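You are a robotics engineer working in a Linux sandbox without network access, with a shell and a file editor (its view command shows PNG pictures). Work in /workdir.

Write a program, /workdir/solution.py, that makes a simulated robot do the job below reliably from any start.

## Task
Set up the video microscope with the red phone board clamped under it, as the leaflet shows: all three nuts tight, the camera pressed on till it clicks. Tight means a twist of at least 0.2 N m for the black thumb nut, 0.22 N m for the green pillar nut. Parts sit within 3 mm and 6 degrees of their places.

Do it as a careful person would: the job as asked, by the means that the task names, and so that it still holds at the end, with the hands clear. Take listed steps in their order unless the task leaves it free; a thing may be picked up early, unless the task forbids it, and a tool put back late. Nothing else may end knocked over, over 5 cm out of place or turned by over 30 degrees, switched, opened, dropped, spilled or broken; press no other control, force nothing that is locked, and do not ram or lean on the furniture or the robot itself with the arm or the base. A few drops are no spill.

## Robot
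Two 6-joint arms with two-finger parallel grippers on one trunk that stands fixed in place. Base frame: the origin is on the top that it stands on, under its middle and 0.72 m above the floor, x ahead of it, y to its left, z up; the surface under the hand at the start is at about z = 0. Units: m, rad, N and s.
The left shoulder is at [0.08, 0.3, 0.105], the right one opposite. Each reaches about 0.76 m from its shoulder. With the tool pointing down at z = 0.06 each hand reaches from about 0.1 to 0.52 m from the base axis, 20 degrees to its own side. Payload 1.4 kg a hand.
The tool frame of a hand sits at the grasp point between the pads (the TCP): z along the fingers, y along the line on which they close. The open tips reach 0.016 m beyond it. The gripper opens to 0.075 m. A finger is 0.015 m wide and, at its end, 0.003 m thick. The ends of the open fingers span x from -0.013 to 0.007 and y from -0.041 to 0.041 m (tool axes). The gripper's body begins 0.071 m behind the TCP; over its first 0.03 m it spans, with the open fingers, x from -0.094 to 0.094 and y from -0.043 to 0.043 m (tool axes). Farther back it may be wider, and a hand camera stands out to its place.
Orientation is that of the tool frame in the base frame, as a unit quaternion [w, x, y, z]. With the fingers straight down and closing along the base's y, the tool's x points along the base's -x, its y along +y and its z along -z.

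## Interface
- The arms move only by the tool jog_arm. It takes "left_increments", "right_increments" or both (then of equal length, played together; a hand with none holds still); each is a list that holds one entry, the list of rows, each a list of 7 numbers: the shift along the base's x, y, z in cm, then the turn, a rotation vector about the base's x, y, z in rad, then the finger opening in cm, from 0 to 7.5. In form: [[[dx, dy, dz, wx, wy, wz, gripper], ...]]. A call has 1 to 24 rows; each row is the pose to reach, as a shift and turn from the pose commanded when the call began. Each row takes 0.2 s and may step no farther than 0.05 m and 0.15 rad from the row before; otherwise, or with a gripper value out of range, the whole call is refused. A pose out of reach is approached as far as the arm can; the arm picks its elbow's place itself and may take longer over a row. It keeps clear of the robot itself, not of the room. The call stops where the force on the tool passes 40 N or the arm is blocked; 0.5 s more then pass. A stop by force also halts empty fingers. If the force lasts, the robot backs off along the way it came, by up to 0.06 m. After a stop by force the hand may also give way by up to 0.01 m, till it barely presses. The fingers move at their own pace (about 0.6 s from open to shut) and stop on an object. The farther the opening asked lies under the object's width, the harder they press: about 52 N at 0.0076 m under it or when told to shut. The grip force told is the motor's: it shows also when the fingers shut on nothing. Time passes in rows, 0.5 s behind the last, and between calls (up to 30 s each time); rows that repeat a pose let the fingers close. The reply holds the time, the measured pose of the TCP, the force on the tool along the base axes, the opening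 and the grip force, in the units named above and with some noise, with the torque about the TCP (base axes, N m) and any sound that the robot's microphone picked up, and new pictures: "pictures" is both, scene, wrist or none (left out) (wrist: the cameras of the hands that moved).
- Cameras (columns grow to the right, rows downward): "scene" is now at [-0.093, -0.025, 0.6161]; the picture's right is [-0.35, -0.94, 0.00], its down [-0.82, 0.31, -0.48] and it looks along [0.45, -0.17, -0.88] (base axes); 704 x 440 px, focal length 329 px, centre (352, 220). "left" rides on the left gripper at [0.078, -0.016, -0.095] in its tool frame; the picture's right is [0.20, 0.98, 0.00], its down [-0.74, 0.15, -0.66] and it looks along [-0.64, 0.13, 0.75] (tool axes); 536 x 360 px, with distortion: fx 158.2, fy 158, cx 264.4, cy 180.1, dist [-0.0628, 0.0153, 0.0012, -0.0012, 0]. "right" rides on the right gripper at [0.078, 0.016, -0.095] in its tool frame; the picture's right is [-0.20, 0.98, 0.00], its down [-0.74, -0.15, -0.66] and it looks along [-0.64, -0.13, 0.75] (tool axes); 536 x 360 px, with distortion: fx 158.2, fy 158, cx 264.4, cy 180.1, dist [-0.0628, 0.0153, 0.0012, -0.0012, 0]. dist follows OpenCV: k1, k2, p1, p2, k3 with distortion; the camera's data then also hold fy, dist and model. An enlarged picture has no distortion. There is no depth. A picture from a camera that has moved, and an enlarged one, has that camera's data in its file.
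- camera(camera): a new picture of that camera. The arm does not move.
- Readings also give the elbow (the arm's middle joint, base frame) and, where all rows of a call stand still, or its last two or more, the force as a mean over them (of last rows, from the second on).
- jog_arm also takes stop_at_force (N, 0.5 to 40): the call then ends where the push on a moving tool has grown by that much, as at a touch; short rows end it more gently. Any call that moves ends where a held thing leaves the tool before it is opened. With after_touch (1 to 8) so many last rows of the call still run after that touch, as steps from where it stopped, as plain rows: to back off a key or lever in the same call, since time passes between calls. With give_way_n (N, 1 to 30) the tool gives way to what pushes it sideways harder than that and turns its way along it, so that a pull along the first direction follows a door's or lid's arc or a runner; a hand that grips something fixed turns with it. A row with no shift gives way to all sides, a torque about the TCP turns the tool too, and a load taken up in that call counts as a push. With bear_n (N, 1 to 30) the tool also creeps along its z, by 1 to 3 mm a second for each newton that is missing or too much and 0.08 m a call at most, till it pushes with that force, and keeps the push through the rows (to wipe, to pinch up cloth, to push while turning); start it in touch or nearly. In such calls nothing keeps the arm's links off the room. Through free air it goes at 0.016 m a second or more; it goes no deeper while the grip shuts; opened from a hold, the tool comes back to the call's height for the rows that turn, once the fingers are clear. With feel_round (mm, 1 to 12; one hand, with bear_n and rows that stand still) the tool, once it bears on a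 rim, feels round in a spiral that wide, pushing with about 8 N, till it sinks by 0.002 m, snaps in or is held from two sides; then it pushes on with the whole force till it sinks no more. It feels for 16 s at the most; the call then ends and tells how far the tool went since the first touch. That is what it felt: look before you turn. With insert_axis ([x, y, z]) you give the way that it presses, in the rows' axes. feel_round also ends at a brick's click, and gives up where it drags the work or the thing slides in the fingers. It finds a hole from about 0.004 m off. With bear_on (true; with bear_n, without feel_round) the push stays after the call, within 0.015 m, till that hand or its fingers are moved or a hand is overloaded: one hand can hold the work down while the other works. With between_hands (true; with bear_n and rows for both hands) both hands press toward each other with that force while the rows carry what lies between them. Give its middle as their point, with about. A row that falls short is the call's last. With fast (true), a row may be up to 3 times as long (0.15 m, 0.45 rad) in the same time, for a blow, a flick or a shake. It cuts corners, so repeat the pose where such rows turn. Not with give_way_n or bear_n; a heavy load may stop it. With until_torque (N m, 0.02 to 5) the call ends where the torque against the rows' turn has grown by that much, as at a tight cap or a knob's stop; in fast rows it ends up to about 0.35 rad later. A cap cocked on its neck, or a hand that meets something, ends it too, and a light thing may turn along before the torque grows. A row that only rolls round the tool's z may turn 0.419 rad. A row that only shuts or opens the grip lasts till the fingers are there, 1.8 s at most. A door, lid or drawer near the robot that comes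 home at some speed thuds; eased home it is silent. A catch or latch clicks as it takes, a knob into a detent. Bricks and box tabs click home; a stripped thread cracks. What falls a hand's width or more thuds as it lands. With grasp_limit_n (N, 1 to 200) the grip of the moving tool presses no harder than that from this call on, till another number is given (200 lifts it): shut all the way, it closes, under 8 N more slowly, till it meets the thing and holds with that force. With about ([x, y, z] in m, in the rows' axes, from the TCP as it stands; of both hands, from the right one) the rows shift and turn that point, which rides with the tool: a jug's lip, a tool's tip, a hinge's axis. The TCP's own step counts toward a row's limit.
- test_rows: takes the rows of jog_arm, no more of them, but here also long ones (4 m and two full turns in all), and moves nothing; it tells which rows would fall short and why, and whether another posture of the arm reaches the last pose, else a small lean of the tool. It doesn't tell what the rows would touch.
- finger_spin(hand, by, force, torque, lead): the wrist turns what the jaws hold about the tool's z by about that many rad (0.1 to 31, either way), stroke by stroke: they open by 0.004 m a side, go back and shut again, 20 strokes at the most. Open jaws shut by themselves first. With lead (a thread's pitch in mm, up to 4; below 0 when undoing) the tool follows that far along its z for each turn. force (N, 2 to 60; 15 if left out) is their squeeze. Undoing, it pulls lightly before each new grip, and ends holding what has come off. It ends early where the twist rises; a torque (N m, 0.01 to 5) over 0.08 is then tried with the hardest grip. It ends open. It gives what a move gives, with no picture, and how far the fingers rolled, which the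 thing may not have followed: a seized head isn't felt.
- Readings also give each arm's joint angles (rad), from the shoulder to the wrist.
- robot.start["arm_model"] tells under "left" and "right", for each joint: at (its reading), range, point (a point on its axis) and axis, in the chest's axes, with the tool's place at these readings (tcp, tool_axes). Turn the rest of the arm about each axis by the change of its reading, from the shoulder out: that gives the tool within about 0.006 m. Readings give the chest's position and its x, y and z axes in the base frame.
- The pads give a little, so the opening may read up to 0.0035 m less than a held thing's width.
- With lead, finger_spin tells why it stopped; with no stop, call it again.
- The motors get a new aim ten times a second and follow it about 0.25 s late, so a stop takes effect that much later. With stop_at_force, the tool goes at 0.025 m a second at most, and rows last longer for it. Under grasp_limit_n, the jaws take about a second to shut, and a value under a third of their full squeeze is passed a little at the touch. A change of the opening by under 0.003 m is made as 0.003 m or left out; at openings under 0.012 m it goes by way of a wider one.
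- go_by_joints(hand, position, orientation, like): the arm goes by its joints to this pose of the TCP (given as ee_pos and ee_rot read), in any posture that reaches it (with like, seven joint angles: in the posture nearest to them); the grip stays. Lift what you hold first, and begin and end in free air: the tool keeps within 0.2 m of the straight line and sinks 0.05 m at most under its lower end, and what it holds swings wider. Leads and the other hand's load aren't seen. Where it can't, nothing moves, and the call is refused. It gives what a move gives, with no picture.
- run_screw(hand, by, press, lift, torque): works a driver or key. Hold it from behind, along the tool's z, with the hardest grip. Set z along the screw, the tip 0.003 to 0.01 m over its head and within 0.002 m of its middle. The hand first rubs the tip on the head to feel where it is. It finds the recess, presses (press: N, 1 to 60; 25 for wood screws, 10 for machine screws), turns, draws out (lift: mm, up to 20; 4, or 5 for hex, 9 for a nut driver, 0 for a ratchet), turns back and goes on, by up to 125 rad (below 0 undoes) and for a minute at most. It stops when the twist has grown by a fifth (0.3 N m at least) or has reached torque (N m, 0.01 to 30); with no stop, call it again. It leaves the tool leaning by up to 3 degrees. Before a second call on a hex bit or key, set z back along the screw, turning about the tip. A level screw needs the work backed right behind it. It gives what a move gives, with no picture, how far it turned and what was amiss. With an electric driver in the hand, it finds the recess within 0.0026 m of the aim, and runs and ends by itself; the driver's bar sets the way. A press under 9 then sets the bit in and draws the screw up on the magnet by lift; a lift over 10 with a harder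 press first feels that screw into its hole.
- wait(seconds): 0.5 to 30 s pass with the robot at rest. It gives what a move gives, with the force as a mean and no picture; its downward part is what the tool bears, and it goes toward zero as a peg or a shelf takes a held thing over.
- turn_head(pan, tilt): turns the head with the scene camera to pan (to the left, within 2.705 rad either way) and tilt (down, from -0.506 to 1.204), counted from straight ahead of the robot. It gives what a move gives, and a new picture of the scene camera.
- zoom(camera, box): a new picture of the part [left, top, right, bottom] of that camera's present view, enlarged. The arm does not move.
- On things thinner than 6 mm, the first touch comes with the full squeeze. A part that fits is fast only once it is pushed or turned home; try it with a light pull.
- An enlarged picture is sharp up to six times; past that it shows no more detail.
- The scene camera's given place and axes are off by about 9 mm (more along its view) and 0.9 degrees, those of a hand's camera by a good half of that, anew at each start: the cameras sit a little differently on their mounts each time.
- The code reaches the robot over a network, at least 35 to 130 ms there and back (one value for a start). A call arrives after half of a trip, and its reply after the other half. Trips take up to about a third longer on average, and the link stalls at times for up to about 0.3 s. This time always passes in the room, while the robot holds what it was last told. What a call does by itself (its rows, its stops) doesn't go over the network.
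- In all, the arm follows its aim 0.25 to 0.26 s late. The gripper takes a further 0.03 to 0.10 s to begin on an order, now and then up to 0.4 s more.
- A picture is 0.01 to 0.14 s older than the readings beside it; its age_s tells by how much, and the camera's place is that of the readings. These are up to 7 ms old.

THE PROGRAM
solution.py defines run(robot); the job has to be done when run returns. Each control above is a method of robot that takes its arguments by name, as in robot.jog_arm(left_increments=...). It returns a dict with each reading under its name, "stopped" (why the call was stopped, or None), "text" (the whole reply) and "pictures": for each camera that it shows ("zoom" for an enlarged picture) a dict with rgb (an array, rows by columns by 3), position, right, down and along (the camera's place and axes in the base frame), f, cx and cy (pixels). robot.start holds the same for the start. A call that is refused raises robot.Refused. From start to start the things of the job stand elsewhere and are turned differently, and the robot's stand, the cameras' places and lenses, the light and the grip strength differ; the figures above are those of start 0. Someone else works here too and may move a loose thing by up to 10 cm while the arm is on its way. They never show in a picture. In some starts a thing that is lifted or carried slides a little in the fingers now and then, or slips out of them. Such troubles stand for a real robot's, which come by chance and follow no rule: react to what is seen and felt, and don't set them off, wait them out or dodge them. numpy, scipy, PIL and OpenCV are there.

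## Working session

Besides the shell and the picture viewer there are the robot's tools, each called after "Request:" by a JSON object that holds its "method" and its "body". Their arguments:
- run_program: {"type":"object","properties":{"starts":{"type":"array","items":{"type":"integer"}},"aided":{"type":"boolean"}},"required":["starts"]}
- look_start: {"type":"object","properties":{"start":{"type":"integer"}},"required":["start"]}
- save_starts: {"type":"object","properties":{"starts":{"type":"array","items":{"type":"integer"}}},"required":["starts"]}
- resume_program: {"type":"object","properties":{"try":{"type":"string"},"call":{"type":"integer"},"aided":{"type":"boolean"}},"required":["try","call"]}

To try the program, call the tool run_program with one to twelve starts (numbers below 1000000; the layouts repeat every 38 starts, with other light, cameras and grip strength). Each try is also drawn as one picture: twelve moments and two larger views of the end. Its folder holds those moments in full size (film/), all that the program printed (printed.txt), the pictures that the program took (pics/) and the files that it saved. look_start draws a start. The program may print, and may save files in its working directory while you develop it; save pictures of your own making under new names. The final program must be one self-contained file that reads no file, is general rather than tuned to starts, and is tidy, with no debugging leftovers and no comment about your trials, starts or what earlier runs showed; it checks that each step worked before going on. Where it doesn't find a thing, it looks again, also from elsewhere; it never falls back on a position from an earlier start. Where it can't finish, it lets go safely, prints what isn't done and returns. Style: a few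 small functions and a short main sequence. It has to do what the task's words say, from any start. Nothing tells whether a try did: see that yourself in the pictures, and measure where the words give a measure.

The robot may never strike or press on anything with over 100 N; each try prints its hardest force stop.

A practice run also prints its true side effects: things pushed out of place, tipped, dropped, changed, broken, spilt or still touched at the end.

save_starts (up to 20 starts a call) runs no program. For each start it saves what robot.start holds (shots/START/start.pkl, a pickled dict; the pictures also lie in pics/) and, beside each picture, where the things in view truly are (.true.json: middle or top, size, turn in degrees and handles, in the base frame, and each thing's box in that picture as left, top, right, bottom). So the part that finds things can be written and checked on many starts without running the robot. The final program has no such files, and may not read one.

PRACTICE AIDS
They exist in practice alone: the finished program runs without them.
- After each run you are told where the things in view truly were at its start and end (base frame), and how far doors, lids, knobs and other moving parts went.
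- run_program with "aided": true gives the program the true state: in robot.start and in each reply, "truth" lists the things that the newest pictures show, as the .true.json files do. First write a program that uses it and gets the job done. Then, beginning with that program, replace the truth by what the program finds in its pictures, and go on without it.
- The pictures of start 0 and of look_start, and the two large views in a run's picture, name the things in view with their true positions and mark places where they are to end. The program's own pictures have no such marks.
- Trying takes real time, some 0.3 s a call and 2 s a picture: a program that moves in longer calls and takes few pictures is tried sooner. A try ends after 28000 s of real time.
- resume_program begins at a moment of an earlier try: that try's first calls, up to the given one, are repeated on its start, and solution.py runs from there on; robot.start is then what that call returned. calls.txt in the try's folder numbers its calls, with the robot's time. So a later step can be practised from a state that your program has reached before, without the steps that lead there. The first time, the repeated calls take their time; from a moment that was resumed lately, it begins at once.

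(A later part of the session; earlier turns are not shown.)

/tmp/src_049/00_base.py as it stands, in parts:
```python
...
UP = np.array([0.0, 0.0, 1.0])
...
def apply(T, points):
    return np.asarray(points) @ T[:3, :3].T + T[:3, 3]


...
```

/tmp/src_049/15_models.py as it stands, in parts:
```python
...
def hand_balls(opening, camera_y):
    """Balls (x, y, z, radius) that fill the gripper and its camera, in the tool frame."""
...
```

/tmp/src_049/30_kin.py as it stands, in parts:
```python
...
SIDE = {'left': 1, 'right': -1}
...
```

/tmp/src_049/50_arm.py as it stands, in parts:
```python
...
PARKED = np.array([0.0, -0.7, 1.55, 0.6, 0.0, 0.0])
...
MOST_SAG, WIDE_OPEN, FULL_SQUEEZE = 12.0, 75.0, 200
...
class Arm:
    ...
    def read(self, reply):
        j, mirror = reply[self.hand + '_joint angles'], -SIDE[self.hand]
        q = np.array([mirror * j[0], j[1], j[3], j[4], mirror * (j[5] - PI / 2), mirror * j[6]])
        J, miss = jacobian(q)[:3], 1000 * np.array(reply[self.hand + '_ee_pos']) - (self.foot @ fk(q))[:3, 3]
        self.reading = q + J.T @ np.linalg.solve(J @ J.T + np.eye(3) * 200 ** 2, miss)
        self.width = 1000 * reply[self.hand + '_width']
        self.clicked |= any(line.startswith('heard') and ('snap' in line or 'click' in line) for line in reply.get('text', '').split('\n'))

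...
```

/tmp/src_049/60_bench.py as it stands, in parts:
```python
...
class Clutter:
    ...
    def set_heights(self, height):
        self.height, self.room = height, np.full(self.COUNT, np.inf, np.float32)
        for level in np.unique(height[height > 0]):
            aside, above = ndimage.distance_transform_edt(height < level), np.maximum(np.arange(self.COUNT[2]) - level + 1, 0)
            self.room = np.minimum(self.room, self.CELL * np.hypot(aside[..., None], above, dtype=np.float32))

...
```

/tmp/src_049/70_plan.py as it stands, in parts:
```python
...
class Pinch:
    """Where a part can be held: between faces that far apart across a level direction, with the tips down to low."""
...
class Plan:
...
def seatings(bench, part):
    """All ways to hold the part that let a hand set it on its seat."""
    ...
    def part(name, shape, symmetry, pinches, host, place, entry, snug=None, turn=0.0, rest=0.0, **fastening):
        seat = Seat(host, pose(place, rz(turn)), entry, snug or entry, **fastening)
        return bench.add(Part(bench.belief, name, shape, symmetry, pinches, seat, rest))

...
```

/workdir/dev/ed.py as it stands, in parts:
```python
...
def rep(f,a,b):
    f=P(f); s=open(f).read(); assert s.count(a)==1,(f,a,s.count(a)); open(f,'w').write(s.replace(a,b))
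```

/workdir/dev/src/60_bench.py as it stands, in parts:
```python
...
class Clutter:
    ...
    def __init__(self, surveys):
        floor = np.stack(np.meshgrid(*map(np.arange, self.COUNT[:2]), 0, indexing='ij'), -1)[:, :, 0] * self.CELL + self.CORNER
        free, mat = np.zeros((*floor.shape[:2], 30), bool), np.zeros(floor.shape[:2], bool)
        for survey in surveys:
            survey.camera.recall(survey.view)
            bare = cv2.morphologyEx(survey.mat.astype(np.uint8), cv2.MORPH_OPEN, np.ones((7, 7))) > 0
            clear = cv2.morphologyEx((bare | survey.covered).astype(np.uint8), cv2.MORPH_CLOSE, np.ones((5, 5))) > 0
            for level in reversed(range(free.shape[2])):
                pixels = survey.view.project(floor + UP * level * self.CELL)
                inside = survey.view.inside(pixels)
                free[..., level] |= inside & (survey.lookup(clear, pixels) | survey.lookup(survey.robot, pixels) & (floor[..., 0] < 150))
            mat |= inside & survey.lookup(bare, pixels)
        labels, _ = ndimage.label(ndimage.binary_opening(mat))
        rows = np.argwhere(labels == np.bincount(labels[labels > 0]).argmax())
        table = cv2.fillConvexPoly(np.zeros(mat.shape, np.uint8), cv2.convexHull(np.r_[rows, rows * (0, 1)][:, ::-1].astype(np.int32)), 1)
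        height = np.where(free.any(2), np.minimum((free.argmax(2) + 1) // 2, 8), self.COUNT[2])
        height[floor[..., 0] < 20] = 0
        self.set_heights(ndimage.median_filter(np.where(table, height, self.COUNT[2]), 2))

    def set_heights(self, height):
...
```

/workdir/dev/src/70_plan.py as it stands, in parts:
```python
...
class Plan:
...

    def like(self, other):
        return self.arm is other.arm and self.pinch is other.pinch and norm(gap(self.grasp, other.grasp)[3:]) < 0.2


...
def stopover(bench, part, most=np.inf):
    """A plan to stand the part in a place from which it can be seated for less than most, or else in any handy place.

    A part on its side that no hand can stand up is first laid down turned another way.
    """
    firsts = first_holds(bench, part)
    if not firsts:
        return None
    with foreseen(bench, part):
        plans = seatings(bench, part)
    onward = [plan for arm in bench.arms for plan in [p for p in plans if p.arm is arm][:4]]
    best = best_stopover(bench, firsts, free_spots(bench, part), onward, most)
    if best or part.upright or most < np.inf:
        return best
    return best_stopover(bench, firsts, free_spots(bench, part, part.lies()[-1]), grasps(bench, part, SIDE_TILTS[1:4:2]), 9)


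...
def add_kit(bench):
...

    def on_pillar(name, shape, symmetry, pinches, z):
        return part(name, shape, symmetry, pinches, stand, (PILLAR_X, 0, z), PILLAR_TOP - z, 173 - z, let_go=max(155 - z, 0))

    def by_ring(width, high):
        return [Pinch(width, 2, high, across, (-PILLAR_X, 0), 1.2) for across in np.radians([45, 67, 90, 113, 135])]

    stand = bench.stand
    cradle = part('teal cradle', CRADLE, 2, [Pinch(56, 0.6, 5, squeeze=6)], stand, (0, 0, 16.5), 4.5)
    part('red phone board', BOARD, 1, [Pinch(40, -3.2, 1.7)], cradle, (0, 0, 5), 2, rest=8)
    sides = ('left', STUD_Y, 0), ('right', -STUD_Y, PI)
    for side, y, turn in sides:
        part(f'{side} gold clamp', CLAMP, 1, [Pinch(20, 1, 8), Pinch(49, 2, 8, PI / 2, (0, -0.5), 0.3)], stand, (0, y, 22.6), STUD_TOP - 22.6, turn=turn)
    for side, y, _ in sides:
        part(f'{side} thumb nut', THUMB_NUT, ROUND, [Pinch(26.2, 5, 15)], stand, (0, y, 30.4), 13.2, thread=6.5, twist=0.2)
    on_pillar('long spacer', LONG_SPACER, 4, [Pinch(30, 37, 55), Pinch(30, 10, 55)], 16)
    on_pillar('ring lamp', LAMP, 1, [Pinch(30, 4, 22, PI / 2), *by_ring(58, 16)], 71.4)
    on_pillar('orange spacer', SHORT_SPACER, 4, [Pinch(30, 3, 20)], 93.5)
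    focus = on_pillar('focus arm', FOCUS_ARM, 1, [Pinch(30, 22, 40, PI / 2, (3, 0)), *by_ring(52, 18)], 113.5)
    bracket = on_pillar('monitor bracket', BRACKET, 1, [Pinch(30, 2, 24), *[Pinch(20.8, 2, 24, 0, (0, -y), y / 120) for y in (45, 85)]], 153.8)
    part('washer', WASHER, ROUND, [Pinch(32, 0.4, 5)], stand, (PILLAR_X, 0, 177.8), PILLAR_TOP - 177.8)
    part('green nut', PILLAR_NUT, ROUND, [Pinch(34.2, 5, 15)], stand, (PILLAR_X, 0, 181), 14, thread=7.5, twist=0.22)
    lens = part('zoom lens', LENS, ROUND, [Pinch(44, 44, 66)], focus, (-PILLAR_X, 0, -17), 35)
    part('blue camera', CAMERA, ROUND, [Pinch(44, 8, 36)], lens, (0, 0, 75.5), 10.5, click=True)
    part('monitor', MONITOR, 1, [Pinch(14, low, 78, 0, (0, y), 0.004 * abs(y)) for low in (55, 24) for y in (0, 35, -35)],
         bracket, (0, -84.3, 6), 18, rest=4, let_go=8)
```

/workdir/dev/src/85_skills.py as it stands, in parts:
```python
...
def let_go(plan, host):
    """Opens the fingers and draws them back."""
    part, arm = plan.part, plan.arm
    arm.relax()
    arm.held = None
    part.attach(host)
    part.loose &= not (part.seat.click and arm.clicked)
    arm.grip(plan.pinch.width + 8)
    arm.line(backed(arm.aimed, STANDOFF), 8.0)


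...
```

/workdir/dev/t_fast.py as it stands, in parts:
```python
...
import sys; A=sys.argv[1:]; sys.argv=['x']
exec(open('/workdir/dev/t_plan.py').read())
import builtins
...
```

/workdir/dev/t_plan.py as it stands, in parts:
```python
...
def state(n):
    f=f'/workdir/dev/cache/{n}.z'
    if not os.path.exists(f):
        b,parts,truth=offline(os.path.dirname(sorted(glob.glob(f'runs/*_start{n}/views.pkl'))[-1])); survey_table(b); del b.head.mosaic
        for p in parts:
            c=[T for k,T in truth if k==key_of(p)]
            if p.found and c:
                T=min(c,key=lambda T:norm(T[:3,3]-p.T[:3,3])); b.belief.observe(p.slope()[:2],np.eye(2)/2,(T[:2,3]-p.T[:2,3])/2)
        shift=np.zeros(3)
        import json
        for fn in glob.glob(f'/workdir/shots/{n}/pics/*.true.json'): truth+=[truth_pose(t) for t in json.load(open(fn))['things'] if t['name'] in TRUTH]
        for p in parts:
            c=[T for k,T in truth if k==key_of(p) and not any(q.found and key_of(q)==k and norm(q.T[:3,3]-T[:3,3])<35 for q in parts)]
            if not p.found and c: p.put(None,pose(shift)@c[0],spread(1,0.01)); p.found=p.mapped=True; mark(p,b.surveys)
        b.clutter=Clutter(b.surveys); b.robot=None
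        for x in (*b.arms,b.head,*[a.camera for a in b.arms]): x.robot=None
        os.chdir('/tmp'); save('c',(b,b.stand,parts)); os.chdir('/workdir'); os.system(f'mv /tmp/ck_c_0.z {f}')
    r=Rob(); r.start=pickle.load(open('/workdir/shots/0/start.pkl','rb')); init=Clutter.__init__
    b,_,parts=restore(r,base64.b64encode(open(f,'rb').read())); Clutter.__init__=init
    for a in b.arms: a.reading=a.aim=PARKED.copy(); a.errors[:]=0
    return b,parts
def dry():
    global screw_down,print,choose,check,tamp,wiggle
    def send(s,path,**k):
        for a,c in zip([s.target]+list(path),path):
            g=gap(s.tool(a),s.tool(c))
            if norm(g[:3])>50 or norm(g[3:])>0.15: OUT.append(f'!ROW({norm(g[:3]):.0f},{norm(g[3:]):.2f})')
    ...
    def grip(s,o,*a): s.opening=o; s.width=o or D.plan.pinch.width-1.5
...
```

View /workdir/m.png

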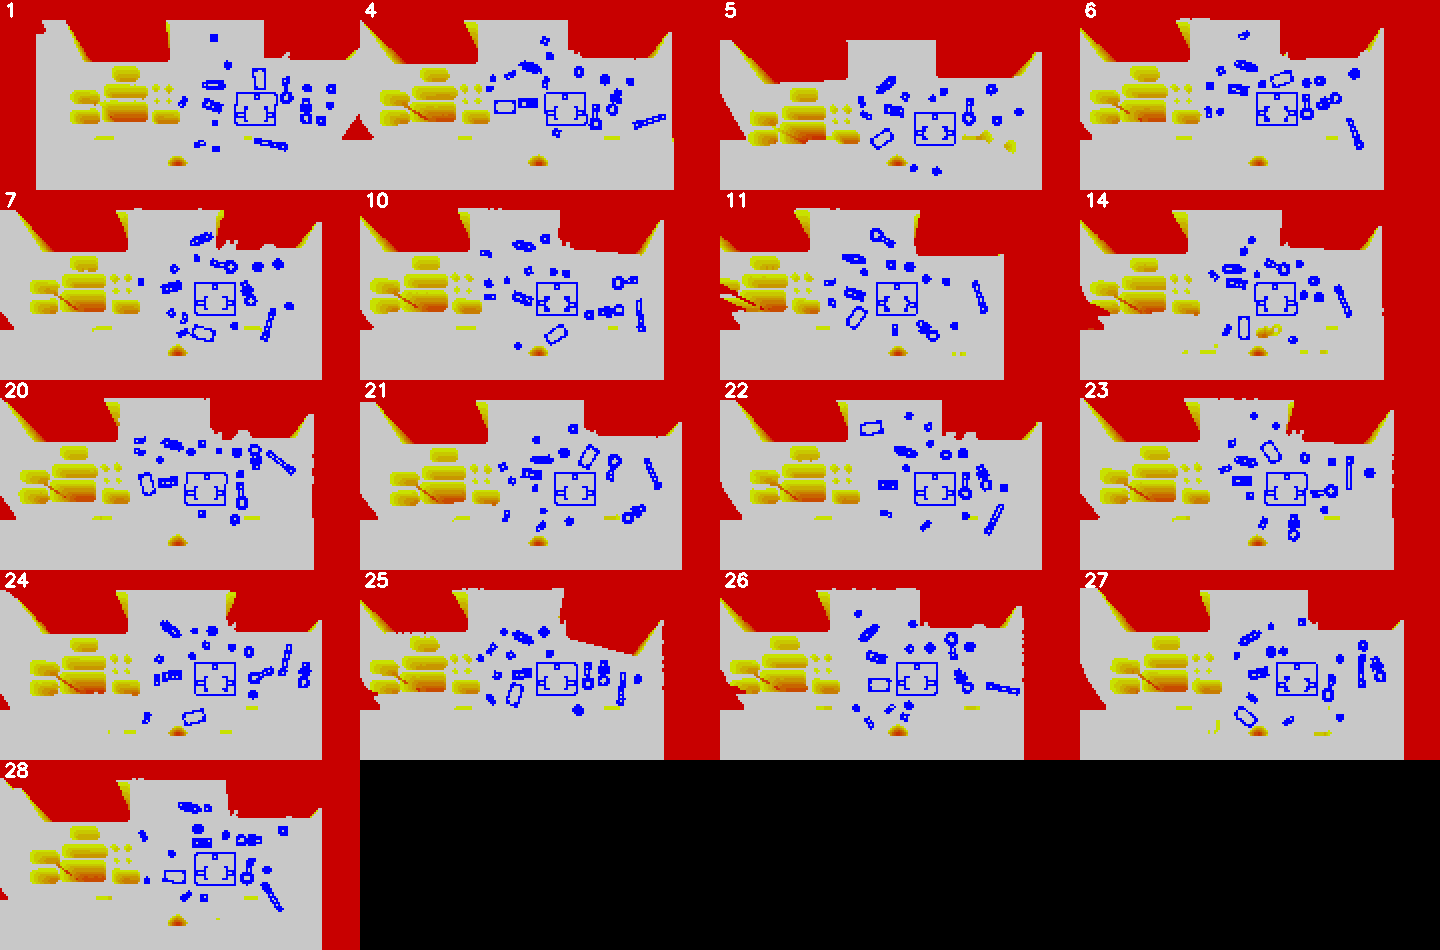

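```bash
cd /workdir; cat dev/ed.py; cat > /tmp/e1.py <<'E'
exec(open('/workdir/dev/ed.py').read())
rep('60','''        self.set_heights(ndimage.median_filter(np.where(table, height, self.COUNT[2]), 2))
''','''        tall, rows = ndimage.median_filter(height, 2) == self.COUNT[2], np.arange(self.COUNT[0])[:, None]
        behind = rows - np.maximum.accumulate(np.where(~tall & (table > 0), rows, -99))
        height = np.where(tall & (behind < 15), 2 * behind + 2, height)                 # the leaflets lean back
        self.set_heights(ndimage.median_filter(np.where(table, height, self.COUNT[2]), 2))
''')
rep('85','''    arm.grip(plan.pinch.width + 8)
''','''    arm.grip(min(max(plan.pinch.width, arm.width) + 8, WIDE_OPEN))
''')
rep('70',"[Pinch(56, 0.6, 5, squeeze=6)]","[Pinch(56, 0.6, 5, 0, (0, y), abs(y) / 18, 6) for y in (0, 32, -32)]")
rep('70',"[Pinch(30, 3, 20)]","[Pinch(30, 3, 20), Pinch(30, 10, 20, cost=0.6)]")
rep('70',"[Pinch(30, 2, 24), *[Pinch(20.8, 2, 24, 0, (0, -y), y / 120) for y in (45, 85)]], 153.8)","""[Pinch(30, 2, 24), Pinch(30, 12, 24, cost=0.5),
                                                         *[Pinch(20.8, 2, 24, 0, (0, -y), y / 120) for y in (45, 85)]], 153.8)""")
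rep('70',"[Pinch(44, 8, 36)]","[Pinch(44, 8, 36), Pinch(44, 22, 36, cost=0.6)]")
rep('70',"""        plans = seatings(bench, part)
    onward =""","""        plans = [plan for plan in seatings(bench, part) if plan.headroom(UP) > 0]
    onward =""")
rep('70',"""    def like(self, other):""","""    def headroom(self, ups):
        \"\"\"How far the open hand stays over the table when the part touches it with that direction of its own upward.\"\"\"
        balls = hand_balls(round(self.opening), -16 * SIDE[self.arm.hand])
        lowest = np.inner(ups, apply(self.grasp, balls[:, :3])) - balls[:, 3] - np.minimum(0.3 * balls[:, 3], 5)
        return lowest.min(-1) + 7 - np.inner(ups, self.part.shape.corners).min(-1)

    def like(self, other):""")
E
python3 /tmp/e1.py
cat > /tmp/recl.py <<'E'
# re-lean the cached clutter maps on loading
s=open('/workdir/dev/t_plan.py').read()
s=s.replace("""    for a in b.arms: a.reading=a.aim=PARKED.copy(); a.errors[:]=0
""","""    for a in b.arms: a.reading=a.aim=PARKED.copy(); a.errors[:]=0
    h=b.clutter.height
    if not ((h>8)&(h<72)).any():
        rows=np.arange(len(h))[:,None]; tall=h==72; behind=rows-np.maximum.accumulate(np.where(~tall,rows,-99)); last=np.flatnonzero((~tall).any(1)).max()-3
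        cols=np.flatnonzero((~tall).any(0)); inner=np.zeros(h.shape,bool); inner[:last,cols[0]+3:cols[-1]-3]=True
        b.clutter.set_heights(np.where(tall&(behind<15)&inner,2*behind+2,h))
""")
open('/workdir/dev/t_plan.py','w').write(s)
E
python3 /tmp/recl.py; export OMP_NUM_THREADS=1; (python3 dev/t_fast.py 2 0 21 22 24 > /tmp/f1.txt 2>&1 &  python3 dev/t_fast.py 3 0 28 22 21 > /tmp/f2.txt 2>&1; wait); cat /tmp/f1.txt /tmp/f2.txt | cut -c1-700
```

```text
def P(f): return f if '/' in f else next(__import__('glob').iglob('/workdir/dev/src/'+f+'*'))
def sub(f,a,b,new):
    f=P(f); s=open(f).read(); assert s.count(a)==1,(f,a,s.count(a)); i=s.index(a); j=s.index(b,i+1) if b else len(s); open(f,'w').write(s[:i]+new+s[j:])
def rep(f,a,b):
    f=P(f); s=open(f).read(); assert s.count(a)==1,(f,a,s.count(a)); open(f,'w').write(s.replace(a,b))
2 0 21 [ 278. -183.] 27s 16: lamp r1t-10 c2.5, brac r0t-20 c2.3, moni l1t70
2 0 22 [ 278. -183.] 39s 19: crad l0t45k14 c2.2 VIA, !!no hand can take the orange spacer as it lies[665. -50.] 64, brac r0t0 VIA, wash r0t-30, moni r3t20 VIA, moni l1t70
2 0 24 [ 276. -183.] 44s 20: crad l0t0 VIA, clam l0t0 VIA, brac r0t0 VIA, moni r0t50 VIA, moni l1t70
3 0 28 [ 277. -184.] 59s 32: boar r0t45 c2.4, clam l0t0 VIA, oran r0t45k-14d12 c2.9, brac r0t0 VIA, brac l0t0 VIA, !!the monitor bracket could not be put in its place[ 160. -467.] -58, moni r2t60 VIA, moni l1t70
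3 0 22 [ 278. -183.] 42s 19: crad l0t45k14 c2.2 VIA, !!no hand can take the orange spacer as it lies[665. -50.] 64, brac r0t0 VIA, wash r0t-30, moni r3t20 VIA, moni l1t70
3 0 21 [ 278. -183.] 36s 19: crad r0t0k-14 VIA, lamp r0t0 VIA, brac r0t0 VIA, moni l1t70
```

```bash
cd /workdir; ls; wc -l dev/src/*; ls runs | tail -5
```

```text
dev
leaf.png
m.png
m1.png
m2.png
pics
runs
shots
solution.py
start0
   107 dev/src/00_base.py
   128 dev/src/10_solid.py
   116 dev/src/15_models.py
   172 dev/src/20_vision.py
   143 dev/src/25_search.py
    63 dev/src/30_kin.py
    87 dev/src/40_belief.py
   277 dev/src/50_arm.py
   267 dev/src/60_bench.py
   367 dev/src/70_plan.py
   190 dev/src/80_survey.py
   377 dev/src/85_skills.py
   124 dev/src/90_main.py
  2418 total
049_start25
049_start26
049_start27
049_start28
050_start22
```

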